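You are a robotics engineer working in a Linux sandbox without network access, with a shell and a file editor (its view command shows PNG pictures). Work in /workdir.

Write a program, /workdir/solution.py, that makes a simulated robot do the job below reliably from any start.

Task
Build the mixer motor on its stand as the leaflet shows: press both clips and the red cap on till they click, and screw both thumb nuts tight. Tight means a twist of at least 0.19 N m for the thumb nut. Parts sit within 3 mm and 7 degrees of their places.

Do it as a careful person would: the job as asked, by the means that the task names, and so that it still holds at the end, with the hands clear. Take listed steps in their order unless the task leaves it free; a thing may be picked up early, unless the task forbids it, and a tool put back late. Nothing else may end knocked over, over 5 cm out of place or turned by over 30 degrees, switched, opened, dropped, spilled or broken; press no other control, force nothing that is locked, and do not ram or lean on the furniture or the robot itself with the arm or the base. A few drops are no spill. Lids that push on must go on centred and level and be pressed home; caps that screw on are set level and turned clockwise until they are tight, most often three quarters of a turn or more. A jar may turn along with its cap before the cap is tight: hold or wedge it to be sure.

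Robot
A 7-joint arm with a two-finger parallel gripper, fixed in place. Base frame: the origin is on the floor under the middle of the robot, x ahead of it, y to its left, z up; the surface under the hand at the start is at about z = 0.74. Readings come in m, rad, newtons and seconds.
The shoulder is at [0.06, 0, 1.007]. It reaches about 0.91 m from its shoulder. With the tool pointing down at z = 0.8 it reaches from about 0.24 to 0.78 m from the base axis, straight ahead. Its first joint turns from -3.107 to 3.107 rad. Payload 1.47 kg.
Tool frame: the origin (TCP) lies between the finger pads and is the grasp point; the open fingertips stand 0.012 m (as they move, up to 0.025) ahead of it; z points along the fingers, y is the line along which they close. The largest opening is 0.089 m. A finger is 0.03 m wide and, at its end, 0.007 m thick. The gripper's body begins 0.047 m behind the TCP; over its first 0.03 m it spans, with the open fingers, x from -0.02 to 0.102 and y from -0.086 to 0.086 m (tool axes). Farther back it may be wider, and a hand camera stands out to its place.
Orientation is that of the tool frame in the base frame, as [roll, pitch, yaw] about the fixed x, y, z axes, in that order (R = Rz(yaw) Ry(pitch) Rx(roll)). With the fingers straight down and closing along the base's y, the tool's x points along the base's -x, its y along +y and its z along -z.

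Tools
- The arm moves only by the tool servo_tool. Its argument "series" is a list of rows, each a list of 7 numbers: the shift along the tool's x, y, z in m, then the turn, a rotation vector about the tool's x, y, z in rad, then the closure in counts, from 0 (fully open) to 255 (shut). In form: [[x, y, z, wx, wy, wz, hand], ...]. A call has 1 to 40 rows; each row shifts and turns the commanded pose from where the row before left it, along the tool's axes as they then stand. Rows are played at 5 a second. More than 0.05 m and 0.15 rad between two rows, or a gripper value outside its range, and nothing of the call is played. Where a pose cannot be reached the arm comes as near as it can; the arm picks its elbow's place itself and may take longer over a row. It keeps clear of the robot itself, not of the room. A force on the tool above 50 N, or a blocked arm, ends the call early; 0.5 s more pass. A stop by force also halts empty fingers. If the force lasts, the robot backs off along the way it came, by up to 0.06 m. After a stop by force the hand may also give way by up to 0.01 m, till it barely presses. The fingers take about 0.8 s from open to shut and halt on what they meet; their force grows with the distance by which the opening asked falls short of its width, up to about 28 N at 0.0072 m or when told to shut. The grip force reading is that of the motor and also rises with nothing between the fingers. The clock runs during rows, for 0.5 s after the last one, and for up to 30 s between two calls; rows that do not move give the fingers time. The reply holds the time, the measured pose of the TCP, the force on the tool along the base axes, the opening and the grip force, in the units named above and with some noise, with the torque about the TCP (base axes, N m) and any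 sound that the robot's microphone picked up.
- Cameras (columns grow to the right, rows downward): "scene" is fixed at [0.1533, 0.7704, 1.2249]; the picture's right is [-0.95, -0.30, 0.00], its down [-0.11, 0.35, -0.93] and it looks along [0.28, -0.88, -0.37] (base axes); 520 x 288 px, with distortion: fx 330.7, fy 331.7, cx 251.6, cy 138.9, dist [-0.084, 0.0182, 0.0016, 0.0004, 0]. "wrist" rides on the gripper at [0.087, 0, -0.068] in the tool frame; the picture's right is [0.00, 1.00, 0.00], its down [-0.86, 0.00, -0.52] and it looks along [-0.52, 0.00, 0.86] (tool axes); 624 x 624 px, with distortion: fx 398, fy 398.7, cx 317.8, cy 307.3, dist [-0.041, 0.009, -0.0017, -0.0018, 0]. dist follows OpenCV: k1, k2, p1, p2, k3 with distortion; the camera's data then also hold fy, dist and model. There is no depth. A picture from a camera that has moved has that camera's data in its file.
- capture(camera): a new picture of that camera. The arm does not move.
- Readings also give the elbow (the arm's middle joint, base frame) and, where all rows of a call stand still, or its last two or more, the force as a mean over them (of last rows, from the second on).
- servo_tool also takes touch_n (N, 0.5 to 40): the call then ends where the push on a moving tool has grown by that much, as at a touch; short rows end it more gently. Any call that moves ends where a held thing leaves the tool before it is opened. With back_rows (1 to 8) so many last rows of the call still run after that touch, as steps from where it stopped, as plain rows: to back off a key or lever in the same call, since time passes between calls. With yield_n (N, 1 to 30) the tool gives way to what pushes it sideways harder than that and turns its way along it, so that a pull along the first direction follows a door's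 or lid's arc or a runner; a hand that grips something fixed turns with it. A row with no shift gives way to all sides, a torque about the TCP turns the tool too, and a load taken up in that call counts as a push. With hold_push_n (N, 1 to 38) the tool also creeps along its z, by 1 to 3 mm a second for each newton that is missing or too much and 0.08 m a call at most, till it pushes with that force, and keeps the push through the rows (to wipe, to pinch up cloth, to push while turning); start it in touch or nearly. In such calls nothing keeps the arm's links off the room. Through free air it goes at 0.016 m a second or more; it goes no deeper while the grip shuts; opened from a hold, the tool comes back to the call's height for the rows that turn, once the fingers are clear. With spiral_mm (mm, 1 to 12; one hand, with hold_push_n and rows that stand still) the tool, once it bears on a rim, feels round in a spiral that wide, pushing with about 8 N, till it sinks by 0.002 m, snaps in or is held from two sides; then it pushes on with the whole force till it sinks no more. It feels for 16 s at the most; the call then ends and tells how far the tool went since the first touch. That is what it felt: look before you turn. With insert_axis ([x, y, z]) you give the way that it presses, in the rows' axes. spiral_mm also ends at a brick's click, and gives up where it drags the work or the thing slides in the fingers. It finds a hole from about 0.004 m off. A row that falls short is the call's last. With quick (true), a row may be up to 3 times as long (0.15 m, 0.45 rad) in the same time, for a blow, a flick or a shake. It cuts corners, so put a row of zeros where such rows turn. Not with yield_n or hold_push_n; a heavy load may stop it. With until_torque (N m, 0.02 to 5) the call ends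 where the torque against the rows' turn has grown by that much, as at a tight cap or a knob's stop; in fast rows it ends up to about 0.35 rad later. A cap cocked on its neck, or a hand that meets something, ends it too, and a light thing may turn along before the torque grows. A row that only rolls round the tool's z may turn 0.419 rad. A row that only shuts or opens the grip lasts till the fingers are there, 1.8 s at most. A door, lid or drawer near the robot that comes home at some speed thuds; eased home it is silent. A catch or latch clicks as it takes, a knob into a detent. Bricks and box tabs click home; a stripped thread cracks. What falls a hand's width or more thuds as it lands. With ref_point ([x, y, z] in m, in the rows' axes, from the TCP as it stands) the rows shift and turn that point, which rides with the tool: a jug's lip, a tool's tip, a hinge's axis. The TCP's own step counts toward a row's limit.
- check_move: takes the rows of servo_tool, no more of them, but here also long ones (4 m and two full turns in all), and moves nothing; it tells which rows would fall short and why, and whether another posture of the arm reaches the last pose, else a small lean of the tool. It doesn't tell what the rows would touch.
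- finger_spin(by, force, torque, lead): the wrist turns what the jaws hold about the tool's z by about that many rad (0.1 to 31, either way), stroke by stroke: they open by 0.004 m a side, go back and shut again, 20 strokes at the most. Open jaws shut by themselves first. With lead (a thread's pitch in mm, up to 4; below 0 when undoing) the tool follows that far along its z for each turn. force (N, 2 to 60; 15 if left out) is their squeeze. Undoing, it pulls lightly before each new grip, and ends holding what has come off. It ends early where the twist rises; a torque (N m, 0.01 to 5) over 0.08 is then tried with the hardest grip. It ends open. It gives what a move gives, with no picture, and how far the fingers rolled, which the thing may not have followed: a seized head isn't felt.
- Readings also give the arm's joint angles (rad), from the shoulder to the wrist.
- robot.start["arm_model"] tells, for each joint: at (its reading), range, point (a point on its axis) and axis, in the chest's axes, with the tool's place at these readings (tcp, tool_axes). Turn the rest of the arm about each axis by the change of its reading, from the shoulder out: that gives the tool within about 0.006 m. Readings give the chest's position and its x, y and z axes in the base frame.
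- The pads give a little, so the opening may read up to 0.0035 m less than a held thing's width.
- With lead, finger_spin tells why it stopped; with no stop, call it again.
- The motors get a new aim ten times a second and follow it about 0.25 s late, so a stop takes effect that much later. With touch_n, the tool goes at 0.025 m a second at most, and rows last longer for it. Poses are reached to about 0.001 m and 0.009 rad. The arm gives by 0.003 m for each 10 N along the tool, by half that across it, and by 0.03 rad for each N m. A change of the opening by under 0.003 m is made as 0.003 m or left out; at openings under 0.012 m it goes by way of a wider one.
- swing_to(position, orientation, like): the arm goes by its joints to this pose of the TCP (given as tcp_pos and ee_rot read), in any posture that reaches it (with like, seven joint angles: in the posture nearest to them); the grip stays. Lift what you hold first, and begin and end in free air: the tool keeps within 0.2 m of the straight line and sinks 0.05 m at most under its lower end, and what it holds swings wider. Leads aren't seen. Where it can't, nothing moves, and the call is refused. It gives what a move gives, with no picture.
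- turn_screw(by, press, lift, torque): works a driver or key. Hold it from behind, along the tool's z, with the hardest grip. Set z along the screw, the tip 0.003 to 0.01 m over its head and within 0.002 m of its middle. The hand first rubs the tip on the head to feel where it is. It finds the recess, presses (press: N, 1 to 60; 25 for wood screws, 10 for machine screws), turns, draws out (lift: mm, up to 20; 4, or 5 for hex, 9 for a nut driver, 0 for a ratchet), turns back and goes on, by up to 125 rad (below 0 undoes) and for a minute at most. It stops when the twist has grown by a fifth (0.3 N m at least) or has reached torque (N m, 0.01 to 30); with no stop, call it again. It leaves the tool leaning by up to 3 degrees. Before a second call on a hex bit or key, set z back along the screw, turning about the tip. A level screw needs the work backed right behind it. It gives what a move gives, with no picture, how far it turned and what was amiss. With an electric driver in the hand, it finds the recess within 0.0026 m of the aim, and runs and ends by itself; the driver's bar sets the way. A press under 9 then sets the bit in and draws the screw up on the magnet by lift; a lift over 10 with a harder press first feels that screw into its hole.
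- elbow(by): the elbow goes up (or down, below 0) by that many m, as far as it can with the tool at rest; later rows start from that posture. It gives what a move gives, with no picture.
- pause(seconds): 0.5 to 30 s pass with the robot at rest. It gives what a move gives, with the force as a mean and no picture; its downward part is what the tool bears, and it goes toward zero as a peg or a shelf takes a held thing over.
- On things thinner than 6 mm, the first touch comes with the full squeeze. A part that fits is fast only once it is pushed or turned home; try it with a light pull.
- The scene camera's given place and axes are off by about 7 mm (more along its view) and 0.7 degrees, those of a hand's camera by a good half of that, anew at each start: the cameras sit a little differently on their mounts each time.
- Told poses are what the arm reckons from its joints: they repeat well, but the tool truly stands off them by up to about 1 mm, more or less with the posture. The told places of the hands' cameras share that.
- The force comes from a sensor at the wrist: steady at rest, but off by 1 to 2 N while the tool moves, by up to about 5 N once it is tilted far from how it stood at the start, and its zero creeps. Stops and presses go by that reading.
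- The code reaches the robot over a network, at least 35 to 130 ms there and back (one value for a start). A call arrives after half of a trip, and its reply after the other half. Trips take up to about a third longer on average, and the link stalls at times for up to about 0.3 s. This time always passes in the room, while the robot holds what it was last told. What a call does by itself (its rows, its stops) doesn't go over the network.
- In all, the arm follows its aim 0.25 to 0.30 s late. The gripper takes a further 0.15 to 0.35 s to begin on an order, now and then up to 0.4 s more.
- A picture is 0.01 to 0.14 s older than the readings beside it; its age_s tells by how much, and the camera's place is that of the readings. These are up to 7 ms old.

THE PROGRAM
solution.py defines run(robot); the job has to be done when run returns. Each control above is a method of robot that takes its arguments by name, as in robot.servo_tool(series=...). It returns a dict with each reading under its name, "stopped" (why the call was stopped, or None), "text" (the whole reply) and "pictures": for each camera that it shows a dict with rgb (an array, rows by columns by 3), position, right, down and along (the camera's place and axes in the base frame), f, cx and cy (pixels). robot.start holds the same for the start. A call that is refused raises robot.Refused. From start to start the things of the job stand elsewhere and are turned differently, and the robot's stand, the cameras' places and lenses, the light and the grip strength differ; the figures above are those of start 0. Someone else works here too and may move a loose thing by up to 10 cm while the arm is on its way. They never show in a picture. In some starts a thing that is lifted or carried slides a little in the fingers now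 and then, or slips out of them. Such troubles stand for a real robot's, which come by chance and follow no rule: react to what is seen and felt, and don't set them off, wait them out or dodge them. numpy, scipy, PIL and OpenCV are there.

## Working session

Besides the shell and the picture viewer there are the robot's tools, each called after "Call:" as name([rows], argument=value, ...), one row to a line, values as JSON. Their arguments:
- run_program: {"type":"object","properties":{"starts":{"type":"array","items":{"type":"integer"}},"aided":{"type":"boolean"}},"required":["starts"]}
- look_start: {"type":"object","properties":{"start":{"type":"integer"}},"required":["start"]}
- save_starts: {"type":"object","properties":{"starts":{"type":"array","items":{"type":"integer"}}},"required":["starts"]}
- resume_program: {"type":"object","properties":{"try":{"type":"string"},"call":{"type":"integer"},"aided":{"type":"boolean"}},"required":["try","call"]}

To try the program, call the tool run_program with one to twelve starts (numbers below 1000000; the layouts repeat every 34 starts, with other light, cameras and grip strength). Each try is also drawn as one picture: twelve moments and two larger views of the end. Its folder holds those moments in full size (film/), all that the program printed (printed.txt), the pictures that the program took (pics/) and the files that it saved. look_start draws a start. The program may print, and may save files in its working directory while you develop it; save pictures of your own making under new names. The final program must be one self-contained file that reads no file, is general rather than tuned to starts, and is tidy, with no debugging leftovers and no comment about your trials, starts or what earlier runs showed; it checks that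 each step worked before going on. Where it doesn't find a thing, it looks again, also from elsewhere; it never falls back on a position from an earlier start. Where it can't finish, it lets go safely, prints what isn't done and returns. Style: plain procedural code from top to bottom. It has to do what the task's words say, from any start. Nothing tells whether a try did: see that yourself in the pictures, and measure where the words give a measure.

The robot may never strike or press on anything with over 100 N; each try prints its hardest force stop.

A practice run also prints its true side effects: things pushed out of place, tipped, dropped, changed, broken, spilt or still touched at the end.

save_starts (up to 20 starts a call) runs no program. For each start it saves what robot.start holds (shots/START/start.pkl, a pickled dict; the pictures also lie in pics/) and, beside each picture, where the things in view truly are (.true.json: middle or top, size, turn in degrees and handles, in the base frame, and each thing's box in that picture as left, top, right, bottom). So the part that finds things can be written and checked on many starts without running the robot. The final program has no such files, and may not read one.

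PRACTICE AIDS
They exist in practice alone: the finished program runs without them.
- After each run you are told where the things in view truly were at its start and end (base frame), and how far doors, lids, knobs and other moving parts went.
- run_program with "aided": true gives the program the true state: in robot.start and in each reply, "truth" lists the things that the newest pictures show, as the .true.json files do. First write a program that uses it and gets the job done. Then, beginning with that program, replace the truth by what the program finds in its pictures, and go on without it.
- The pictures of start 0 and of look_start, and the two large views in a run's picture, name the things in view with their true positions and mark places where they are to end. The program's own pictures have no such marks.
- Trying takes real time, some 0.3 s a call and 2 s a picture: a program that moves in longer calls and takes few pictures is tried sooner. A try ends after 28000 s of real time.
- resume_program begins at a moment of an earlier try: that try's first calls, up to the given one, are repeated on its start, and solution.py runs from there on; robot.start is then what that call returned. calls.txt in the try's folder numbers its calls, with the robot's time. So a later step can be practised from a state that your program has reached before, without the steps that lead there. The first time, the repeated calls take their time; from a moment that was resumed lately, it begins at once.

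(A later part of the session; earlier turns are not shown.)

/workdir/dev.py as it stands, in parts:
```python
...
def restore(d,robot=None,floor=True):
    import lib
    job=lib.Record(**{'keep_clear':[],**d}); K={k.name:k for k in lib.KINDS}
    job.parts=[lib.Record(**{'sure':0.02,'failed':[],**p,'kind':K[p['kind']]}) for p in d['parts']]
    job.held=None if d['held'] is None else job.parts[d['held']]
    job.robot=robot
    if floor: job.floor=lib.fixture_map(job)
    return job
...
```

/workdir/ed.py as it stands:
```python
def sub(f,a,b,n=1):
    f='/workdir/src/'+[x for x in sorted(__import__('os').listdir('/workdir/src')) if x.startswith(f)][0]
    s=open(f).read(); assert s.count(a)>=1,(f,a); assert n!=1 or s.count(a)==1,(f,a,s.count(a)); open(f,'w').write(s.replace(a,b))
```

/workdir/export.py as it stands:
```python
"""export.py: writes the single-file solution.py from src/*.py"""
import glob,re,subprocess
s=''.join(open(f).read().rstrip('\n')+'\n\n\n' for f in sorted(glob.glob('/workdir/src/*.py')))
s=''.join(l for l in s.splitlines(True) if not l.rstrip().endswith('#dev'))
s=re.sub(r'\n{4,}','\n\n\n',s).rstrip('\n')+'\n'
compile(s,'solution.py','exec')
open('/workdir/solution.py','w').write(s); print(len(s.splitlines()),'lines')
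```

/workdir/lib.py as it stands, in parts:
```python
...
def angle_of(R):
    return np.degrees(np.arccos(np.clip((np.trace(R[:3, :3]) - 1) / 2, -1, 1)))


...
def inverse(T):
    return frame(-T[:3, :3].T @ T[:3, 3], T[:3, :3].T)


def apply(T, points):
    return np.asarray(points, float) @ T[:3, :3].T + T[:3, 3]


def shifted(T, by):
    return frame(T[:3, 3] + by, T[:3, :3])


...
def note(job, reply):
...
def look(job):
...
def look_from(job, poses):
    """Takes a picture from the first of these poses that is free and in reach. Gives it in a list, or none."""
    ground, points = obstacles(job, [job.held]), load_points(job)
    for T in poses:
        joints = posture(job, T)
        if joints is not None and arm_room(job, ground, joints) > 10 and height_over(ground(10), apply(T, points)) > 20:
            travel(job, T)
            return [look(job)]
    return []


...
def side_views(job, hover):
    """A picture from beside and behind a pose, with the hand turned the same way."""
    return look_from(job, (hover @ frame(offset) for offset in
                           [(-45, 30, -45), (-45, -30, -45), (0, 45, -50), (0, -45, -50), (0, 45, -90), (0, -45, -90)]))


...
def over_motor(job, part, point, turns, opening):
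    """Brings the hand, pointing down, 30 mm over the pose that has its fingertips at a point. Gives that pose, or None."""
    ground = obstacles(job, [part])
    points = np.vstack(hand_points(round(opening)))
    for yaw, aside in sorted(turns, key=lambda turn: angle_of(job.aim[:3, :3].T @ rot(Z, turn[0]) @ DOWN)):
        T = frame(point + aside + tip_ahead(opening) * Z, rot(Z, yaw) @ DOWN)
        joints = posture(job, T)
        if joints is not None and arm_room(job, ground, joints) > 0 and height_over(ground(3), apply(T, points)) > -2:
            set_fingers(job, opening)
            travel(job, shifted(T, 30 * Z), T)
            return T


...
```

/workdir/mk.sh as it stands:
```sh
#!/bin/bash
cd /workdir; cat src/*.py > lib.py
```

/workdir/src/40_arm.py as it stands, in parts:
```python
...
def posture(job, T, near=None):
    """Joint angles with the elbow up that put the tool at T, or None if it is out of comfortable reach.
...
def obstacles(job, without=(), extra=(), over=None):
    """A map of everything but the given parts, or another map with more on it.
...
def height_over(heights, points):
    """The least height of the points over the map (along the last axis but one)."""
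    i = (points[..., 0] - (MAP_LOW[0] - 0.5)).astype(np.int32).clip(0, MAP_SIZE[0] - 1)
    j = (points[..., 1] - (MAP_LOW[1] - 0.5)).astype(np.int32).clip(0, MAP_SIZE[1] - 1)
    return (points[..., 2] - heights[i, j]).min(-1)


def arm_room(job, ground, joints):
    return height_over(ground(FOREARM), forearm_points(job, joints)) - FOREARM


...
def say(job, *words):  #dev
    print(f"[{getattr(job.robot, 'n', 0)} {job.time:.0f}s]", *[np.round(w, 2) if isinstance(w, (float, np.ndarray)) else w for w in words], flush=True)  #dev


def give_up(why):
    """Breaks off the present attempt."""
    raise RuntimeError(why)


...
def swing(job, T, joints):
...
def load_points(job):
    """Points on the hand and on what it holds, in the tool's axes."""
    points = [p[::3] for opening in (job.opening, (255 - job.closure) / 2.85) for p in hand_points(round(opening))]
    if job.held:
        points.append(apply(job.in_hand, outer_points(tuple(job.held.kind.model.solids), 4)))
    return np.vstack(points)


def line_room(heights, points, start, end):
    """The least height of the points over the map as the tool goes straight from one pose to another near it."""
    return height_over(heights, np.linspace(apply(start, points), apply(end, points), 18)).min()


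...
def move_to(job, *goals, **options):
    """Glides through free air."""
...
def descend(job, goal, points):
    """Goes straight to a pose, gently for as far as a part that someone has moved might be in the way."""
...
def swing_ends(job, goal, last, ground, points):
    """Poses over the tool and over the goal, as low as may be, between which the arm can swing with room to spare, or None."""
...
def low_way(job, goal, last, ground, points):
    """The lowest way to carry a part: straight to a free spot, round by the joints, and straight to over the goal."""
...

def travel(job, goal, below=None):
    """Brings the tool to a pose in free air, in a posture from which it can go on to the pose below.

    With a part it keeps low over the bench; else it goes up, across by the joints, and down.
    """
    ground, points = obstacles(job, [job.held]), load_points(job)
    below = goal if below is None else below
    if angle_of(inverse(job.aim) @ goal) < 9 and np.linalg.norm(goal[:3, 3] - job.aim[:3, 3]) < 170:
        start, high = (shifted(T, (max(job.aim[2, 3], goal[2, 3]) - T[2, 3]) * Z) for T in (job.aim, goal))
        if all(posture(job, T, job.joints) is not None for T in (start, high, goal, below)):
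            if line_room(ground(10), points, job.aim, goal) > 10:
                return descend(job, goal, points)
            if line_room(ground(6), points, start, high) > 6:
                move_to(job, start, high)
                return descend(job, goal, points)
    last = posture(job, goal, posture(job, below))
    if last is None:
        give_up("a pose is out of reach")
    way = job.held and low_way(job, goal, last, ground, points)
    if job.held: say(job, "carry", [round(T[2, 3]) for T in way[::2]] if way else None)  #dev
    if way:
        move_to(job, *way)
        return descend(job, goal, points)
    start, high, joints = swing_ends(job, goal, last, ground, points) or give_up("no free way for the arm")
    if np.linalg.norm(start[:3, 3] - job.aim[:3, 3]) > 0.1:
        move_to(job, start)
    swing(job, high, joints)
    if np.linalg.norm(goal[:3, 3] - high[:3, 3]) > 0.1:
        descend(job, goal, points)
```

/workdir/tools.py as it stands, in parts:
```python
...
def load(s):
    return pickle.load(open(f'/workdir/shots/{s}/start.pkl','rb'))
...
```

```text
truly, at the start (base frame, m): motor bearing middle [0.419, -0.129, 0.75], turned 8.0 degrees; motor bearing middle [0.372, -0.051, 0.744], turned 146.0 degrees; mixer armature middle [0.299, -0.086, 0.81], turned -84.0 degrees; air baffle middle [0.31, -0.204, 0.755], turned 103.0 degrees; wound stator middle [0.452, -0.234, 0.767], turned -47.0 degrees; insulating collar middle [0.466, -0.428, 0.749], turned 120.0 degrees; brush plate middle [0.588, -0.436, 0.746], turned -178.0 degrees; motor brush middle [0.447, 0.005, 0.744], turned 171.0 degrees; copper choke middle [0.449, 0.148, 0.758], turned -168.0 degrees; motor brush middle [0.359, 0.33, 0.748], turned 169.0 degrees; copper choke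 middle [0.469, 0.243, 0.758], turned 101.0 degrees; bearing bridge middle [0.618, -0.367, 0.757], turned -178.0 degrees; brush clip middle [0.577, 0.163, 0.746], turned -10.0 degrees; thumb nut middle [0.359, 0.136, 0.763], turned -132.0 degrees; brush clip middle [0.508, -0.008, 0.746], turned -84.0 degrees; thumb nut middle [0.487, 0.349, 0.754], turned 166.0 degrees
truly, at the end (base frame, m): mixer armature middle [0.455, -0.075, 0.817], turned -54.0 degrees; air baffle middle [0.455, -0.075, 0.777], turned -90.0 degrees; wound stator middle [0.455, -0.075, 0.81], turned -90.0 degrees; insulating collar middle [0.455, -0.075, 0.837], turned 90.0 degrees; brush plate middle [0.456, -0.074, 0.852], turned -90.0 degrees; motor brush middle [0.435, -0.074, 0.859], turned -90.0 degrees; motor brush middle [0.476, -0.075, 0.859], turned -90.0 degrees; bearing bridge middle [0.455, -0.074, 0.867], turned -90.0 degrees; brush clip middle [0.435, -0.074, 0.863], turned 90.0 degrees; thumb nut middle [0.455, -0.037, 0.892], turned -156.0 degrees; brush clip middle [0.477, -0.074, 0.863], turned -90.0 degrees; thumb nut middle [0.455, -0.113, 0.892], turned 148.0 degrees; bearing cap middle [0.455, -0.074, 0.885], turned -135.0 degrees; motor leaflet middle [0.644, -0.095, 0.873], turned -90.0 degrees; motor parts board middle [0.42, 0.17, 0.753], turned -90.0 degrees
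                                                                                                                                                                                                                                                                                                                                                                                                                                                                                                                                                                                                                                                                                                                                                                                                                                                                                                                                                                                                                                                                                                                                                                                                                                                                                                                                                                                                                                                                                                                                                                                                                                                                                                                                                                                                                                                                                                                                                                                                                                                                                                                                                                                                                                                                                                                                                                                                                                                                                                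                                                                                                  .

start 255: the program ran to its end; ended at 1099 s after 558 calls; force stops 0; side effects: none; picture: runs/033_start255/film.png
truly, at the start (base frame, m): motor bearing middle [0.387, 0.595, 0.753], turned -37.0 degrees; motor bearing middle [0.424, 0.289, 0.75], turned -3.0 degrees; mixer armature middle [0.553, 0.355, 0.81], turned 159.0 degrees; air baffle middle [0.623, 0.156, 0.755], turned 122.0 degrees; wound stator middle [0.485, 0.204, 0.767], turned -80.0 degrees; insulating collar middle [0.793, 0.04, 0.749], turned 124.0 degrees; brush plate middle [0.886, 0.1, 0.746], turned -70.0 degrees; motor brush middle [0.383, 0.458, 0.757], turned -74.0 degrees; copper choke middle [0.286, 0.544, 0.749], turned -72.0 degrees; motor brush middle [0.251, 0.559, 0.748], turned 69.0 degrees; copper choke middle [0.414, 0.448, 0.758], turned -161.0 degrees; bearing bridge middle [0.713, 0.277, 0.757], turned 114.0 degrees; brush clip middle [0.37, 0.308, 0.746], turned -142.0 degrees; thumb nut middle [0.48, 0.625, 0.754], turned 175.0 degrees; brush clip middle [0.523, 0.277, 0.746], turned 140.0 degrees; thumb nut middle [0.488, 0.317, 0.754], turned -117.0 degrees
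truly, at the end (base frame, m): mixer armature middle [0.622, 0.304, 0.817], turned 129.0 degrees; air baffle middle [0.623, 0.304, 0.777], turned 135.0 degrees; wound stator middle [0.623, 0.304, 0.81], turned -45.0 degrees; insulating collar middle [0.623, 0.304, 0.837], turned 135.0 degrees; brush plate middle [0.622, 0.305, 0.852], turned -45.0 degrees; motor brush middle [0.637, 0.319, 0.859], turned -45.0 degrees; bearing bridge middle [0.622, 0.304, 0.867], turned 135.0 degrees; brush clip middle [0.637, 0.319, 0.863], turned -45.0 degrees; thumb nut middle [0.649, 0.277, 0.892], turned 154.0 degrees; brush clip middle [0.608, 0.29, 0.863], turned 134.0 degrees; thumb nut middle [0.595, 0.331, 0.892], turned -137.0 degrees; bearing cap middle [0.622, 0.304, 0.885], turned 133.0 degrees; motor leaflet middle [0.77, 0.423, 0.873], turned -45.0 degrees; motor parts board middle [0.424, 0.453, 0.753], turned -45.0 degrees
                                                                                                                                                                                                                                                                                                                                                                                                                                                                                                                                                                                                                                                                                                                                                                                                                                                                                                                                                                                                                                                                                                                                                                                                                                                                                                                                                                                                                                                                                                                  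                                                                                                                                                                                                                                                                                                                                                                                                                                                                                                                                                                                                                                                                                                                                                                                                                                                                                                                                                                                                                                                                                .

start 256: the program ran to its end; ended at 1086 s after 545 calls; force stops 0; side effects: none; picture: runs/033_start256/film.png
truly, at the start (base frame, m): motor bearing middle [0.439, -0.305, 0.744], turned -86.0 degrees; motor bearing middle [0.389, 0.132, 0.744], turned 15.0 degrees; mixer armature middle [0.393, 0.027, 0.81], turned 44.0 degrees; air baffle middle [0.547, -0.444, 0.755], turned 42.0 degrees; wound stator middle [0.573, -0.293, 0.767], turned 94.0 degrees; insulating collar middle [0.418, -0.41, 0.749], turned -106.0 degrees; brush plate middle [0.471, -0.191, 0.746], turned 109.0 degrees; motor brush middle [0.407, -0.084, 0.748], turned -109.0 degrees; motor brush middle [0.428, 0.292, 0.757], turned 60.0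 degrees; copper choke middle [0.685, 0.231, 0.749], turned -58.0 degrees; bearing bridge middle [0.668, -0.417, 0.757], turned -77.0 degrees; brush clip middle [0.589, -0.017, 0.752], turned 170.0 degrees; thumb nut middle [0.458, -0.006, 0.754], turned 94.0 degrees; brush clip middle [0.579, 0.176, 0.755], turned -20.0 degrees; thumb nut middle [0.456, -0.081, 0.754], turned -30.0 degrees; bearing cap middle [0.53, 0.004, 0.75], turned 7.0 degrees
truly, at the end (base frame, m): air baffle middle [0.555, -0.075, 0.777], turned 90.0 degrees; wound stator middle [0.556, -0.075, 0.81], turned 90.0 degrees; insulating collar middle [0.556, -0.075, 0.837], turned -90.0 degrees; brush plate middle [0.556, -0.074, 0.852], turned 90.0 degrees; motor brush middle [0.535, -0.074, 0.859], turned -90.0 degrees; motor brush middle [0.576, -0.074, 0.859], turned 90.0 degrees; bearing bridge middle [0.555, -0.075, 0.867], turned -90.0 degrees; brush clip middle [0.535, -0.074, 0.863], turned -90.0 degrees; thumb nut middle [0.555, -0.113, 0.892], turned 54.0 degrees; brush clip middle [0.577, -0.074, 0.863], turned 90.0 degrees; thumb nut middle [0.555, -0.037, 0.892], turned -52.0 degrees; bearing cap middle [0.555, -0.075, 0.885], turned 5.0 degrees; motor leaflet middle [0.744, -0.095, 0.873], turned -90.0 degrees; motor parts board middle [0.52, 0.17, 0.753], turned -90.0 degrees
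                                                                                                                                                                                                                                                                                                                                                                                                                                                                                                                                                                                                                                                                                                                                                                                                                                                                                                                                                                                                                                                                                                                                                                                                                                                                                                                                                                                                                                                                                                                                                                                                                                                                                                                                                                                                                                                                                                                                                                                                                                                                                                                                                                                                                                                                                                                                                                                                                                                                                                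                                                                                                  .

start 257: the program ran to its end; ended at 1252 s after 609 calls; force stops 0; side effects: none; picture: runs/033_start257/film.png
truly, at the start (base frame, m): motor bearing middle [0.49, 0.506, 0.744], turned -170.0 degrees; motor bearing middle [0.148, 0.307, 0.744], turned 176.0 degrees; mixer armature middle [0.359, 0.176, 0.81], turned 153.0 degrees; air baffle middle [0.588, -0.015, 0.755], turned 154.0 degrees; wound stator middle [0.48, 0.132, 0.767], turned -164.0 degrees; insulating collar middle [0.618, 0.101, 0.749], turned 137.0 degrees; brush plate middle [0.792, -0.024, 0.746], turned -20.0 degrees; motor brush middle [0.55, 0.223, 0.754], turned -179.0 degrees; copper choke middle [0.42, 0.242, 0.745], turned -112.0 degrees; bearing bridge middle [0.647, -0.113, 0.757], turned -148.0 degrees; thumb nut middle [0.264, 0.545, 0.754], turned 146.0 degrees; brush clip middle [0.383, 0.085, 0.746], turned -32.0 degrees; thumb nut middle [0.32, 0.31, 0.763], turned 65.0 degrees; bearing cap middle [0.229, 0.395, 0.756], turned -126.0 degrees; motor leaflet middle [0.664, 0.317, 0.873], turned -45.0 degrees; motor parts board middle [0.318, 0.346, 0.753], turned -45.0 degrees
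truly, at the end (base frame, m): air baffle middle [0.516, 0.198, 0.777], turned 135.0 degrees; wound stator middle [0.516, 0.199, 0.81], turned 135.0 degrees; insulating collar middle [0.516, 0.199, 0.837], turned 135.0 degrees; brush plate middle [0.516, 0.199, 0.852], turned -45.0 degrees; motor brush middle [0.53, 0.213, 0.859], turned -45.0 degrees; motor brush middle [0.502, 0.184, 0.859], turned 135.0 degrees; bearing bridge middle [0.516, 0.198, 0.867], turned 135.0 degrees; brush clip middle [0.531, 0.213, 0.863], turned 135.0 degrees; thumb nut middle [0.543, 0.171, 0.892], turned -55.0 degrees; brush clip middle [0.501, 0.184, 0.863], turned -45.0 degrees; thumb nut middle [0.489, 0.225, 0.892], turned 37.0 degrees; bearing cap middle [0.516, 0.198, 0.885], turned -125.0 degrees; motor leaflet middle [0.664, 0.317, 0.873], turned -45.0 degrees; motor parts board middle [0.318, 0.346, 0.753], turned -45.0 degrees
                                                                                                                                                                                                                                                                                                                                                                                                                                                                                                                                                                                                                                                                                                                                                                                                                                                                                                                                                                                                                                                                                                                                                                                                                                                                                                                                                                                                                                                                                                                     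                                                                                                                                                                                                                                                                                                                                                                                                                                                                                                                                                                                                                                                                                                                                                                                                                                                                                                                                                                                                                                                                             .

start 258: the program ran to its end; ended at 1151 s after 610 calls; force stops 0; side effects: none; picture: runs/033_start258/film.png
truly, at the start (base frame, m): motor bearing middle [0.346, 0.144, 0.744], turned 141.0 degrees; motor bearing middle [0.438, 0.08, 0.744], turned 34.0 degrees; mixer armature middle [0.469, 0.513, 0.81], turned -137.0 degrees; air baffle middle [0.56, -0.012, 0.755], turned 131.0 degrees; wound stator middle [0.585, 0.11, 0.767], turned 106.0 degrees; insulating collar middle [0.674, -0.104, 0.749], turned 29.0 degrees; brush plate middle [0.736, -0.006, 0.746], turned -50.0 degrees; motor brush middle [0.225, 0.26, 0.748], turned -129.0 degrees; copper choke middle [0.456, 0.126, 0.749], turned 25.0 degrees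; motor brush middle [0.339, 0.429, 0.757], turned -53.0 degrees; copper choke middle [0.374, 0.078, 0.749], turned 104.0 degrees; bearing bridge middle [0.818, 0.051, 0.757], turned -130.0 degrees; brush clip middle [0.164, 0.426, 0.746], turned -5.0 degrees; thumb nut middle [0.528, 0.261, 0.754], turned -101.0 degrees; brush clip middle [0.348, 0.557, 0.746], turned -53.0 degrees; thumb nut middle [0.418, 0.149, 0.754], turned -88.0 degrees
truly, at the end (base frame, m): air baffle middle [0.516, 0.198, 0.777], turned 135.0 degrees; wound stator middle [0.516, 0.199, 0.81], turned 135.0 degrees; insulating collar middle [0.516, 0.199, 0.837], turned -45.0 degrees; brush plate middle [0.517, 0.198, 0.852], turned -45.0 degrees; motor brush middle [0.531, 0.213, 0.859], turned -45.0 degrees; bearing bridge middle [0.517, 0.198, 0.867], turned -45.0 degrees; brush clip middle [0.531, 0.213, 0.863], turned -45.0 degrees; thumb nut middle [0.543, 0.171, 0.892], turned -123.0 degrees; brush clip middle [0.502, 0.184, 0.863], turned 134.0 degrees; thumb nut middle [0.489, 0.225, 0.892], turned -110.0 degrees; bearing cap middle [0.517, 0.198, 0.885], turned 40.0 degrees; motor leaflet middle [0.664, 0.317, 0.873], turned -45.0 degrees; motor parts board middle [0.318, 0.346, 0.753], turned -45.0 degrees
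                                                                                                                                                                                                                                                                                                                                                                                                                                                                                                                                                                                                                                                                                                                                                                                                                                                                                                                                                                                                                                                                                                                                                                                                                                                                                                                                                                                                                                                                                                                                                                                                                                                                                                                                                                                                                                                                                                                                                                                                                                                                                                                                                                                                                                                                                                                                                                                                                                                                                                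                                                                                                  .

start 259: the program ran to its end; ended at 1191 s after 606 calls; force stops 0; side effects: none; picture: runs/033_start259/film.png
truly, at the start (base frame, m): motor bearing middle [0.179, 0.351, 0.744], turned -21.0 degrees; motor bearing middle [0.334, 0.339, 0.753], turned 160.0 degrees; mixer armature middle [0.436, 0.397, 0.819], turned -177.0 degrees; air baffle middle [0.495, 0.101, 0.755], turned 51.0 degrees; wound stator middle [0.625, 0.156, 0.767], turned -6.0 degrees; insulating collar middle [0.646, -0.076, 0.749], turned 58.0 degrees; brush plate middle [0.739, -0.027, 0.746], turned -42.0 degrees; motor brush middle [0.285, 0.559, 0.748], turned 83.0 degrees; copper choke middle [0.298, 0.355, 0.758], turned -123.0 degrees; motor brush middle [0.47, 0.189, 0.748], turned 35.0 degrees; copper choke middle [0.319, 0.433, 0.758], turned 33.0 degrees; bearing bridge middle [0.685, 0.063, 0.757], turned -153.0 degrees; brush clip middle [0.398, 0.2, 0.746], turned 113.0 degrees; thumb nut middle [0.211, 0.454, 0.754], turned 130.0 degrees; brush clip middle [0.394, 0.153, 0.746], turned 50.0 degrees; thumb nut middle [0.482, 0.309, 0.758], turned 171.0 degrees
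truly, at the end (base frame, m): mixer armature middle [0.551, 0.233, 0.817], turned -176.0 degrees; air baffle middle [0.552, 0.233, 0.777], turned -45.0 degrees; wound stator middle [0.552, 0.233, 0.81], turned -45.0 degrees; insulating collar middle [0.552, 0.233, 0.837], turned 135.0 degrees; brush plate middle [0.551, 0.234, 0.852], turned -45.0 degrees; motor brush middle [0.566, 0.248, 0.859], turned 135.0 degrees; motor brush middle [0.537, 0.219, 0.859], turned 135.0 degrees; bearing bridge middle [0.552, 0.233, 0.867], turned 134.0 degrees; brush clip middle [0.566, 0.248, 0.863], turned -45.0 degrees; thumb nut middle [0.578, 0.206, 0.892], turned 113.0 degrees; brush clip middle [0.536, 0.219, 0.863], turned 135.0 degrees; thumb nut middle [0.525, 0.26, 0.892], turned 82.0 degrees; bearing cap middle [0.552, 0.233, 0.885], turned -35.0 degrees; motor leaflet middle [0.699, 0.353, 0.873], turned -45.0 degrees; motor parts board middle [0.354, 0.382, 0.753], turned -45.0 degrees
                                                                                                                                                                                                                                                                                                                                                                                                                                                                                                                                                                                                                                                                                                                                                                                                                                                                                                                                                                                                                                                                                                                                                                                                                                                                                                                                                                                                                                                  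                                                                                                                                                                                                                                                                                                                                                                                                                                                                                                                                                                                                                                                                                                                                                                                                                                                                                                                                                                                                                                                                                                                                                .

start 260: the program ran to its end; ended at 1166 s after 583 calls; force stops 0; side effects: none; picture: runs/033_start260/film.png
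truly, at the start (base frame, m): motor bearing middle [0.222, -0.432, 0.75], turned -167.0 degrees; motor bearing middle [0.33, -0.148, 0.744], turned 171.0 degrees; mixer armature middle [0.356, -0.297, 0.819], turned 130.0 degrees; air baffle middle [0.17, -0.527, 0.755], turned -116.0 degrees; wound stator middle [0.173, -0.338, 0.767], turned 91.0 degrees; insulating collar middle [-0.058, -0.605, 0.749], turned -123.0 degrees; brush plate middle [0.107, -0.732, 0.746], turned -163.0 degrees; motor brush middle [0.225, -0.215, 0.748], turned -113.0 degrees; copper choke middle [0.386, -0.161, 0.758], turned 12.0 degrees; motor brush middle [0.315, -0.431, 0.754], turned 113.0 degrees; bearing bridge middle [0.208, -0.803, 0.757], turned -61.0 degrees; brush clip middle [0.445, -0.045, 0.746], turned 126.0 degrees; thumb nut middle [0.263, -0.25, 0.763], turned -115.0 degrees; brush clip middle [0.628, -0.379, 0.746], turned 112.0 degrees; thumb nut middle [0.492, -0.067, 0.754], turned 110.0 degrees; bearing cap middle [0.642, -0.324, 0.747], turned 54.0 degrees
truly, at the end (base frame, m): mixer armature middle [0.269, -0.445, 0.817], turned 100.0 degrees; air baffle middle [0.268, -0.445, 0.777], turned 45.0 degrees; wound stator middle [0.269, -0.446, 0.81], turned 45.0 degrees; insulating collar middle [0.269, -0.446, 0.837], turned -135.0 degrees; brush plate middle [0.269, -0.446, 0.852], turned -135.0 degrees; motor brush middle [0.284, -0.46, 0.859], turned 45.0 degrees; motor brush middle [0.255, -0.431, 0.859], turned -135.0 degrees; bearing bridge middle [0.269, -0.446, 0.867], turned -135.0 degrees; brush clip middle [0.284, -0.46, 0.863], turned -135.0 degrees; thumb nut middle [0.295, -0.419, 0.892], turned -140.0 degrees; brush clip middle [0.254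, -0.431, 0.863], turned 45.0 degrees; thumb nut middle [0.242, -0.472, 0.892], turned -158.0 degrees; bearing cap middle [0.269, -0.446, 0.885], turned 71.0 degrees; motor leaflet middle [0.388, -0.593, 0.873], turned -135.0 degrees; motor parts board middle [0.417, -0.248, 0.753], turned -135.0 degrees
                                                                                                                                                                                                                                                                                                                                                                                                                                                                                                                                                                                                                                                                                                                                                                                                                                                                                                                                                                                                                                                                                                                                                                                                                                                                                                                                                                                                                                                                                                                                                                                                                                                                                                                                                                                                                                                                                                                                                                                                                                                                                                                                                                              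                                                                                                                                                                                                                                                                                                                                                                                                                    .
```

```bash
cd /workdir && python export.py && cmp solution.py tmp/solution_032.py && echo same; W=520 python sm.py 033
```

```text
2115 lines
same
033_start1023 [] |0 beari@21(c18 L50>50) NOCARRY@40 !the bearing has slipped. beari@54(c18 L50>50) insp@83:0.59/0.74 T[-0.2, 0.5, 1.1] |2 baffl@111 hold[0.42, 0.56, 0.02, 0.07, -0.7, -0.48, 6.0] |5 plate@181 hold[0.26, 0.58, 0.45, 0.08, 3.93, -2.16, 0.09] |10 clip@302 pressT15 |11 clip@337 pressT16 |14 cap@420 pressF26 pressT11 |15 nut@480>rest nut@498 s21 s16 s1 tw.25T |16 nut@527>rest nut@544 !the thumb nut has slipped. nut@563 s17 s16 s5 tw.25T END 17 1164s 

033_start250 [] |0 brush@21>rest !the brush is no longer where it was. clip@41>rest(c20 L35>55) brush@61>rest(c13 L10>10) beari@82(c20 L0>0) |5 plate@202 insp@226:0.59/0.69 T[-0.8, 0.5, 0.8] |9 brush@296>rest(c16 L55>35) brush@315 insp@340:0.71/0.75 T[-0.8, -0.2, 1.6, 180.0] |10 clip@340 pressT15 |11 clip@381 pressT15 |14 cap@462 cap@468 pressT11 |15 nut@500 s21 s16 s1 tw.25T |16 nut@530 s18 s16 s4 tw.25T END 17 1169s 

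033_start251 [] |0 brush@21>rest clip@42>rest hold[0.36, 0.39, 0.16, -0.01, 0.28, 0.12, -0.01] beari@61(c19 L50>50) |1 armat@90 hold[0.37, 0.37, -0.39, -0.12, 0.09, -0.2, 0.0] insp@116:0.36/0.35 T[1.0, -0.2, 0.3] |2 baffl@116 hold[0.37, 0.51, -0.27, -0.08, -0.16, 0.02, -4. ... 4 colla@161 hold[0.44, 0.45, -2.04, -0.01, 0.19, -0.14, 0.01] |6 choke@205 !the choke is no longer where it was. choke@218 |10 clip@317 pressT13 |11 clip@350 pressT16 |14 cap@433 pressT12 |15 nut@466 s20 s16 s2 tw.25T |16 nut@495 s19 s16 s3 tw.25T END 17 1067s 

033_start252 [] |0 beari@29(c18 L50>50) |2 baffl@83 hold[0.45, 0.61, 0.18, 0.01, -0.26, -0.55, -3.96] yield@102:82.85 hold[0.44, 0.62, -0.2, 0.02, 0.01, -0.18, -2.81] |5 plate@162 hold[0.24, 0.62, 0.57, 0.05, 3.19, -0.24, 0.09] |10 clip@280 pressT14 |11 clip@315 pressT15 |12 bridg@351 hold[0.3, 0.6, 0.27, 0.0, -0.65, -0.23, -3.09] |14 cap@395 pressT8 |15 nut@427>rest nut@447 s20 s16 s2 tw.25T |16 nut@476 s17 s16 s5 tw.25T END 17 1058s 

033_start253 [] |0 beari@21(c18 L45>45) NOCARRY@35 |1 armat@50(c14 L10>53) armat@58(c15 L10>56) hold[0.32, 0.43, -0.09, -0.02, -0.83, -4.42, -0.47] lift@76:26.33 !there is no room for the hand to set the armat armat@93(c15 L14>33) |10 clip@314 pressT16 |11 clip@352 pressT15 |14 cap@434 pressT12 |15 nut@464 s17 s16 s5 tw.25T |16 nut@492 s18 s16 s4 tw.25T END 17 1116s 

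033_start254 [] |0 clip@23>rest beari@42(c18 L20>20) !the bearing was not gripped as planned. beari@65(c20 L0>0) |1 beari@91>rest armat@111 |2 baffl@135 hold[0.41, 0.64, -0.04, -0.01, -1.08, -0.37, -5.8] |8 brush@279>rest(c21 L25>65) brush@298 !the brush is no longer where ... 74/0.83 T[0.3, 0.4, 2.0] |9 brush@352 insp@378:0.71/0.8 T[0.3, 0.4, 2.0] |10 clip@378 pressT15 |11 clip@413 pressT16 |14 cap@494 hold[0.31, 0.53, -0.25, -0.07, -2.08, 0.48, 0.02] pressT11 |15 nut@525 s20 s16 s2 tw.25T |16 nut@554 s17 s16 s4 tw.25T END 17 1165s 

033_start255 ['brush'] |0 beari@23(c18 L0>31) |1 armat@50 yield@71:15.49 resync@80:[0.33 0.68 1.85] 0 |3 stato@109 yield@127:92.05 resync@129:[-0.07 -0.5 -2.25] |4 colla@141 resync@163:[-0. 0. -2.7] 0.0 |7 choke@213 insp@237:0.53/0.65 T[0.3, 0.0, 0.3] |8 brush@237 insp@261 ... essT14 |11 clip@340 hold[0.41, 0.54, -0.07, 0.16, 0.75, 2.09, -0.11] pressT16 |12 bridg@383 yield@403:34.86 yield@409:35.45 spiral@410:[-0.34 -1.17 1.55] |14 cap@437 pressT11 |15 nut@474 s21 s16 s1 tw.25T |16 nut@505>rest nut@524 s19 s16 s3 tw.25T END 17 1098s 

033_start256 [] |0 beari@21(c19 L50>50) |4 colla@117 !the collar is no longer where it was. colla@127 |5 plate@150 insp@175:0.5/0.6 T[-0.6, -0.5, 0.1] |7 choke@198 !the choke has slipped. choke@216 |10 clip@286 pressT17 |11 clip@324 pressT14 |14 cap@405 yield@424:3.28  pressT10 |15 nut@441 s19 s16 s2 tw.25T |16 nut@473>rest(c15 L60>30) nut@491>rest nut@510 s19 s16 s3 tw.25T END 17 1086s 

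033_start257 [] |0 brush@21>rest(c15 L0>0) !the brush has slipped. resync@44:[ 0.97 -1.94 0.24] brush@58>rest brush@66>rest beari@84(c19 L50>50) |1 armat@113 REF |6 choke@239>rest choke@257(c18 L55>35) |8 brush@310(c14 L25>65) |10 clip@363 pressT16 |11 clip@399 pressT15 |14 cap@478 pressT12 |15 nut@509 s17 s16 s5 tw.25T |16 nut@539>rest(c13 L35>55) nut@556>rest nut@574 s18 s16 s4 tw.25T END 17 1252s 

033_start258 [] |0 beari@50(c18 L45>45) |1 armat@77 resync@102:[ 0. 0. -1.9] 0.06 |2 baffl@105 blocked@115:[-0. 0.05 16.47] [ !something is in the way of the fingers at the  forget@124:stator baffl@124 |6 choke@219 !the choke has slipped. choke@239 insp@262:0.48/0.59 T[0.9 ... 63 T[-0.4, -0.4, 0.8, 180.0] |10 clip@335 !the clip has slipped. clip@354 pressT16 |11 clip@388 pressT17 |12 bridg@425 !the bridge has slipped. bridg@446 |14 cap@495 pressT13 |15 nut@527>rest nut@546 s19 s16 s2 tw.25T |16 nut@578 s18 s16 s4 tw.25T END 17 1151s 

033_start259 [] |0 nut@21>rest(c13 L12>53) beari@40(c19 L50>50) |1 armat@66 !the armature has slipped. armat@91 yield@112:6.41  hold[0.35, 0.46, 0.42, 0.23, 5.36, 0.17, 0.0] |2 baffl@124 !the air baffle has slipped. baffl@142 |10 clip@334>rest(c14 L55>35) clip@354 pressT15 |11 clip@393>rest(c14 L55>35) clip@410 pressT14 |14 cap@491 pressT12 |15 nut@526>rest nut@542 s17 s16 s5 tw.25T |16 nut@572 s18 s16 s4 tw.25T END 17 1191s 

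033_start260 REF [] |0 beari@35(c18 L20>20) |2 baffl@90 resync@114:[0.8 0.22 1.5 ] 0. |3 stato@115 yield@133:44.65 |7 choke@218 yield@237:5.13  insp@251:0.42/0.55 T[-1.1, 0.7, 0.0] |9 brush@278 hold[0.28, 0.29, 0.22, 0.1, 0.16, 0.0, -0.03] |10 clip@302 pressT13 |11 clip@33 ... ridg@372(c16 L50>50) !no free way for the arm. ?[403] elbow {'out of reach, approached as far as the arm can': 'row 1' bridg@403 |14 cap@450 pressT12 |15 nut@484 s19 s16 s2 tw.25T |16 nut@513>rest(c13 L35>55) nut@531>rest nut@549 s18 s16 s4 tw.25T END 17 1166s 
```

```bash
cd /workdir && grep -n "no free way" -B8 -A8 runs/033_start260/printed.txt | cut -c1-230; grep -h "REF" runs/033_start*/printed.txt | cut -c1-260 | head; cat dev.py | head -70
```

```text
170-[378 572s] refit 0.69 [0.7  0.08] [297.13 209.51  16.71] 0.0 T[-2.6,0.8,-0.7]
171-[382 577s] refit 0.74 [0.96 0.11] [297.26 209.42  16.99] 0.0 T[-2.8,0.9,-0.9]
172-[385 582s] grip 33.9 34 27.8 [ 0.1  0.  -0.1] [ 0.13 -0.57  0.08]
173-[387 585s] carry [94, 94, 94, 94, 114, 114, 114, 114, 114, 114, 114, 114, 114, 114, 114, 114, 114, 114, 114, 114, 114, 114, 114, 94, 104, 138, 159, 192, 192, 204]
174-[394 603s] hold 0.5 0.5 [-0.04 -0.11 -0.19] [-0.06  0.38] T[-2.,,1.4,0.2]
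175-[394 603s] host 0.51 [ 0.91 -0.93 -0.32] -0.0
176-[396 607s] set 21.11 True [-0.33 -0.42] [  0.66  -1.45 130.8 ]
177-[397 608s] yield 0.41 True [-0.12 -0.07] [0.4 0.  0.5]
178:Trying again: no free way for the arm.
179-   [403] elbow {'out of reach, approached as far as the arm can': 'row 1'}
180-[403 620s] PLAN bridge 1.54 w 34 lean 0 0 lift 0.0 seat
181-[409 629s] refit 0.66 [0.32 0.41] [ -0.26  -0.03 126.33] 0.4 T[-0.5,0.7,-0.3]
182-[411 630s] refit 0.56 [0.35 0.46] [  0.01  -0.21 126.77] 0.43 T[-0.8,0.8,-0.7]
183-[414 635s] grip 33.9 34 27.4 [ 0.2 -0.1  0.4] [ 0.08 -0.25 -0.35]
184-[419 639s] hold 0.54 0.54 [ 0.5  -0.1  -0.55] [ 0.01 -0.27] T[-1.1,0.6,-1.2]
185-[419 639s] host 0.62 [-0.55  0.08 -0.74] -0.0
186-[421 642s] set 35.66 True [0.33 0.08] [  0.01   0.19 144.93]
[116] REFUSED swing_to it found no way there; nothing moved
[20] REFUSED swing_to it found no way there; nothing moved
"""development wrapper: logs calls, keeps pictures"""
import pickle, time, numpy as np, cv2, os, copy
SKIP=('stops so far','stopped','text','time_s','tcp_pos','ee_rot','contact_force','moment','grip_width','grasp_force','joint angles','elbow',"joints allow a turn about the tool's z of",'chest position','chest axes','truth','pictures')
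NAMES={'motor bearing':'bearing','mixer armature':'armature','air baffle':'air baffle','wound stator':'stator','insulating collar':'collar','brush plate':'brush plate','motor brush':'brush','copper choke':'choke','bearing bridge':'bridge','brush clip':'clip','thumb nut':'thumb nut','bearing cap':'red cap'}
class Wrap:
    def __init__(s,robot,verbose=False,n=0):
        s.r=robot; s.Refused=robot.Refused; s.start=robot.start; s.n=n; s.t0=time.time(); s.verbose=verbose; s.job=None; s.truth=robot.start.get('truth')
        s.hook=lambda *a:None; s.log=open('log.txt','w'); os.makedirs('v',exist_ok=True)
    def keep(s,view):
        j=s.job; d=slim(view)
        if j is not None: d['job']=state(j); d['truth']=s.truth
        pickle.dump(d,open(f'v/{s.n}.pkl','wb'))
    def checkpoint(s,job,name): checkpoint(job,name)
    def miss(s,kind,T):
        import lib
        if not s.truth: return ''
        c=lib.middle_of(kind,T); C=[(lib.apply(s.job.from_base,np.array(t['centre'])*1000),t['tilt']) for t in s.truth if NAMES.get(t['name'])==kind.name]
        if not C: return 'T?'
        p,t=min(C,key=lambda p:np.linalg.norm(p[0]-c)); return 'T'+str(np.round(p-c,1)).replace(' ',',').replace(',,',',').replace('[,','[')+(f' tilt{t}' if t else '')
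    def __getattr__(s,name):
        f=getattr(s.r,name)
        def call(**k):
            s.n+=1
            try: r=f(**k)
            except s.Refused as e:
                print(f'[{s.n}] REFUSED {name} {e}',flush=True); raise
            if r.get('truth'): s.truth=r['truth']
            x={a:b for a,b in r.items() if a not in SKIP}
            o={a:b for a,b in k.items() if a not in('series','like','position','orientation')}
            t=f"[{s.n}] {name} {len(k.get('series',[])) or ''} {o or ''} t={r.get('time_s')} rt={time.time()-s.t0:.0f} p={r.get('tcp_pos')} F={r.get('contact_force')} M={r.get('moment')} w={r.get('grip_width')} g={r.get('grasp_force')} q={r.get('joint angles')} {x or ''}" if name!='capture' else f'[{s.n}] capture'
            print(t,file=s.log,flush=True)
            if s.verbose: print('   ',t,flush=True)
            elif x and name!='capture':
                y={a:b for a,b in x.items() if 'force on the tool changed' not in str(a)+str(b) and a not in('mean force','fingers rolled','strokes')}
                if y: print(f'   [{s.n}] {name}',str(y)[:300],flush=True)
            return r
        return call
def slim(v):
    d={k:x for k,x in vars(v).items() if k not in('tone','rgb','colours','fields')}; d['png']=cv2.imencode('.png',v.rgb)[1]; return d
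def fat(d):
    from types import SimpleNamespace
    d=dict(d); rgb=cv2.imdecode(d.pop('png'),1)
    return SimpleNamespace(rgb=rgb,colours=None,fields={},tone=cv2.GaussianBlur(np.sqrt(rgb.astype(np.float32)+12)*20,(0,0),0.7),**d)
def state(job):
    d={k:v for k,v in vars(job).items() if k not in('robot','floor','reply','parts','held')}
    d['parts']=[{**{k:v for k,v in vars(p).items() if k!='seat'},'kind':p.kind.name} for p in job.parts]
    d['held']=next((i for i,p in enumerate(job.parts) if p is job.held),None)
    return d
def restore(d,robot=None,floor=True):
    import lib
    job=lib.Record(**{'keep_clear':[],**d}); K={k.name:k for k in lib.KINDS}
    job.parts=[lib.Record(**{'sure':0.02,'failed':[],**p,'kind':K[p['kind']]}) for p in d['parts']]
    job.held=None if d['held'] is None else job.parts[d['held']]
    job.robot=robot
    if floor: job.floor=lib.fixture_map(job)
    return job
def checkpoint(job,name):
    pickle.dump((job.robot.n,state(job)),open(f'cp_{name}.pkl','wb')); print(f'== checkpoint {name} at call {job.robot.n}',flush=True)
def start(robot,verbose=False):
    import lib, glob
    if robot.start['time_s']>0.5:
        n,d=pickle.load(open('/workdir/'+open("/workdir/resume.txt").read().split()[0],'rb'))
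        n=int((open("/workdir/resume.txt").read().split()+[n])[1]); job=restore(d,Wrap(robot,verbose,n)); lib.note(job,robot.start)
    else: job=lib.begin(Wrap(robot,verbose))
    job.robot.job=job
    return job
```

```bash
cd /workdir && python - <<'E'
from ed import sub
s=open('src/40_arm.py').read()
a=s.index('def travel(job, goal, below=None):')
s=s[:a]+'''def short_way(job, goal, below, ground, points):
    """The corners of a straight or stepped way to a pose nearby, or None."""
    if angle_of(inverse(job.aim) @ goal) < 9 and np.linalg.norm(goal[:3, 3] - job.aim[:3, 3]) < 170:
        start, high = (shifted(T, (max(job.aim[2, 3], goal[2, 3]) - T[2, 3]) * Z) for T in (job.aim, goal))
        if all(posture(job, T, job.joints) is not None for T in (start, high, goal, below)):
            if line_room(ground(10), points, job.aim, goal) > 10:
                return []
            if line_room(ground(6), points, start, high) > 6:
                return [start, high]


def try_travel(job, goal, below):
    """Brings the tool to a pose in free air, in a posture from which it can go on to the pose below.

    With a part it keeps low over the bench; else it goes up, across by the joints, and down. Tells whether there was a way.
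    """
    ground, points = obstacles(job, [job.held]), load_points(job)
    way, last = short_way(job, goal, below, ground, points), posture(job, goal, posture(job, below))
    if way is None and last is not None and job.held:
        way = low_way(job, goal, last, ground, points)
        say(job, "carry", [round(T[2, 3]) for T in way[::2]] if way else None)  #dev
    if way is None:
        ends = last is not None and swing_ends(job, goal, last, ground, points)
        if not ends:
            say(job, "NOWAY", last is not None, job.joints, goal[:3, 3])  #dev
            return False
        start, high, joints = ends
        if np.linalg.norm(start[:3, 3] - job.aim[:3, 3]) > 0.1:
            move_to(job, start)
        swing(job, high, joints)
    elif way:
        move_to(job, *way)
    if way is not None or np.linalg.norm(goal[:3, 3] - high[:3, 3]) > 0.1:
        descend(job, goal, points)
    return True


def travel(job, goal, below):
    if not try_travel(job, goal, below):
        give_up("there is no free way for the arm")
'''
open('src/40_arm.py','w').write(s)
sub('50','''        if joints is not None and arm_room(job, ground, joints) > 10 and height_over(ground(10), apply(T, points)) > 20:
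            travel(job, T)
            return [look(job)]
''','''        free = joints is not None and arm_room(job, ground, joints) > 10 and height_over(ground(10), apply(T, points)) > 20
        if free and try_travel(job, T, T):
            return [look(job)]
''')
sub('70','''            travel(job, shifted(T, 30 * Z), T)
            return T
''','''            if try_travel(job, shifted(T, 30 * Z), T):
                return T
''')
E
grep -n "travel(" src/*.py | cut -c1-150; ./mk.sh; cat t57.py | head -30; sed -n '/^\[39[6-9]\]/p;/^\[40[0-3]\]/p' runs/033_start260/log.txt | cut -c1-330
```

```text
src/40_arm.py:363:def try_travel(job, goal, below):
src/40_arm.py:389:def travel(job, goal, below):
src/40_arm.py:390:    if not try_travel(job, goal, below):
src/50_look.py:37:        if free and try_travel(job, T, T):
src/70_handle.py:68:            travel(job, *(carried(kind, start, part.pose) @ T for T in (hover, move.pick)))
src/70_handle.py:221:        travel(job, hover, move.place)
src/70_handle.py:260:            if try_travel(job, shifted(T, 30 * Z), T):
src/80_main.py:21:            travel(job, shifted(job.taken_at, 45 * Z), job.taken_at)
"""carry heights, kinematic only"""
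from offline import *
import lib
def one(s):
    job=make(s); out=[]; job.lost_at=[]; job.keep_clear=[]; job.patience=9; job.time=0; N=[0,0,0]
    lib.say=lambda *a:None
    WHY=[]
    def cf(job,joints,way,ground):
        for i,T in enumerate(way):
            before,joints=joints,posture(job,T,joints)
            if joints is None: WHY.append(f'reach{i}/{len(way)} z{T[2,3]:.0f} q{before[[3,5,6]].round(1)}'); return False
            if np.abs(joints-before)[4:].max()>0.8: WHY.append(f'jump{i}/{len(way)} q6={before[5]:.1f}'); return False
            if arm_room(job,ground,joints)<5: WHY.append(f'room{i}/{len(way)}'); return False
        return True
    if os.environ.get('WHY'): lib.can_follow=cf
    def shift(job,p,m):
        job.held,job.in_hand=p,inverse(m.pick)@m.start.pose; job.opening=m.grip.width; job.closure=255
        job.aim=shifted(m.pick,40*Z); job.joints=posture(job,job.aim,posture(job,m.pick)); assert job.joints is not None
        entry=max(depth_of(p.kind,m.goal,m.end),m.lift)+12; hover=shifted(m.place,(entry-m.lift)*Z)
        ground,points=obstacles(job,[p]),load_points(job); load=apply(job.in_hand,p.kind.skin)
        if m.goal.seat:
            got=[]; lib.travel=lambda job,T:got.append(T); lib.look=lambda job:None; side_views(job,hover); hover=(got+[hover])[0]
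        WHY.clear(); t=time.process_time(); way=low_way(job,hover,posture(job,hover),ground,points) if job.joints is not None else None; t=time.process_time()-t
        txt=f"{SH.get(p.kind.name,p.kind.name)[:5]}{'' if m.goal.seat else '>r'} L{lean_of(m.pick):.0f}>{lean_of(m.place):.0f}({job.aim[0,3]:.0f},{job.aim[1,3]:.0f})"
        N[0]+=1; N[1]+=t
        if way:
            h=[apply(T,load)[:,2].min() for T in way if not m.goal.seat or np.linalg.norm(T[:2,3])>170]; N[2]+=len(way)
            if h and max(h)>90: out.append(txt+f' {max(h):.0f}/{np.mean(h):.0f}')
        else: out.append(txt+' NONE '+str(WHY[:3]))
        job.held=None
[396] servo_tool 2 {'touch_n': 3.0} t=606.6 rt=1016 p=[0.2682, -0.4381, 0.9209] F=[0.4, 0.5, -0.7] M=[0.01, 0.0, 0.0] w=0.0339 g=27.1 q=[0.709, 0.778, -1.576, 2.615, 0.436, 0.045, 0.672] {'stopped in row 2': "the force on the tool changed by as much as was asked; the commanded pose now lies on the row's line, as far along as the
[397] servo_tool 1 {'touch_n': 7, 'yield_n': 1.5} t=608.5 rt=1021 p=[0.2683, -0.4385, 0.9002] F=[0.4, 0.0, 0.5] M=[-0.03, 0.03, -0.03] w=0.0339 g=28.5 q=[0.641, 0.78, -1.482, 2.621, 0.449, -0.017, 0.702] {'stopped in row 1': "the force on the tool changed by as much as was asked; the commanded pose now lies on the row's line, as
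[398] servo_tool 1  t=609.8 rt=1026 p=[0.2683, -0.4385, 0.9002] F=[0.3, -0.1, -0.1] M=[-0.01, 0.03, -0.03] w=0.04 g=0.0 q=[0.641, 0.78, -1.482, 2.621, 0.449, -0.017, 0.702] {'mean force': [0.29, 0.06, 0.17]}
[399] servo_tool 4  t=611.2 rt=1028 p=[0.2679, -0.4394, 0.9753] F=[0.4, 0.4, -0.2] M=[-0.05, 0.03, -0.03] w=0.04 g=0.1 q=[0.84, 0.803, -1.784, 2.573, 0.419, 0.199, 0.6] 
[400] capture
[401] pause  {'seconds': 1} t=616.5 rt=1037 p=[0.2679, -0.4395, 0.9751] F=[0.3, 0.2, -0.1] M=[-0.03, 0.03, -0.03] w=0.04 g=0.0 q=[0.838, 0.805, -1.782, 2.573, 0.419, 0.197, 0.602] {'mean force': [0.27, 0.18, -0.16]}
[402] servo_tool 1  t=617.4 rt=1038 p=[0.2679, -0.4395, 0.9751] F=[0.2, 0.1, -0.1] M=[-0.03, 0.02, -0.01] w=0.04 g=0.1 q=[0.838, 0.805, -1.782, 2.573, 0.419, 0.197, 0.602] {'mean force': [0.25, 0.19, -0.14]}
[403] elbow  {'by': 0.2} t=619.8 rt=1040 p=[0.2682, -0.4393, 0.975] F=[0.5, 0.1, 0.0] M=[-0.01, 0.04, -0.04] w=0.04 g=0.1 q=[1.689, 0.239, -2.688, 2.477, -1.199, 0.524, 1.768] {'out of reach, approached as far as the arm can': 'row 1'}
```

```bash
cd /workdir && python - <<'E'
from ed import sub
sub('40','''def short_way(job, goal, below, ground, points):''','''def lift_elbow(job):
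    """Brings the elbow up if it has swung far aside."""
    if abs(job.joints[2]) > 1:
        note(job, job.robot.elbow(by=0.2))


def short_way(job, goal, below, ground, points):''')
sub('40','''        ends = last is not None and swing_ends(job, goal, last, ground, points)
        if not ends:
            say(job, "NOWAY", last is not None, job.joints, goal[:3, 3])  #dev
            return False
''','''        ends = last is not None and swing_ends(job, goal, last, ground, points)
        if not ends:
            say(job, "NOWAY", last is not None, job.joints, goal[:3, 3])  #dev
            lift_elbow(job)
            ends = last is not None and swing_ends(job, goal, last, ground, points)
        if not ends:
            return False
''')
sub('80','''    if abs(job.joints[2]) > 1:
        note(job, job.robot.elbow(by=0.2))
''','''    lift_elbow(job)
''')
E
./mk.sh && python export.py && python lint.py 130 && cat > t60.py <<'E'
import pickle,dev,lib,time
from lib import *
d=pickle.load(open('runs/033_start260/v/400.pkl','rb')); job=dev.restore(d['job']); lib.say=lambda j,*a:print(*a)
class R:
    Refused=KeyError
    def elbow(s,by): job.joints=np.array([1.689,0.239,-2.688,2.477,-1.199,0.524,1.768]); print('elbow'); return {}
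job.robot=R(); lib.move_to=lambda j,*g,**k:print('move',len(g)); lib.swing=lambda j,T,q:print('swing',q.round(2)); lib.descend=lambda *a:print('descend'); lib.look=lambda j:'view'
t=time.process_time(); print(side_views(job,job.aim),time.process_time()-t)
E
OMP_NUM_THREADS=1 python t60.py; grep -h -o "q=\[[^]]*\]" runs/033_start*/log.txt | python -c "
import sys,numpy as np
Q=np.array([eval(l[2:]) for l in sys.stdin]); print(len(Q),[(t,int((abs(Q[:,2])>t).sum())) for t in (.5,.8,1,1.3,1.6)])"
```

```text
2133 lines
2134 lines
NOWAY True [ 0.84   0.803 -1.784  2.573  0.419  0.199  0.6  ] [-41.89000683 -65.14616005 228.37653099]
elbow
move 1
swing [-0.76 -0.6   0.    2.22 -0.82  1.12  1.23]
descend
['view'] 3.610009719
5276 [(0.5, 309), (0.8, 88), (1, 51), (1.3, 35), (1.6, 28)]
```

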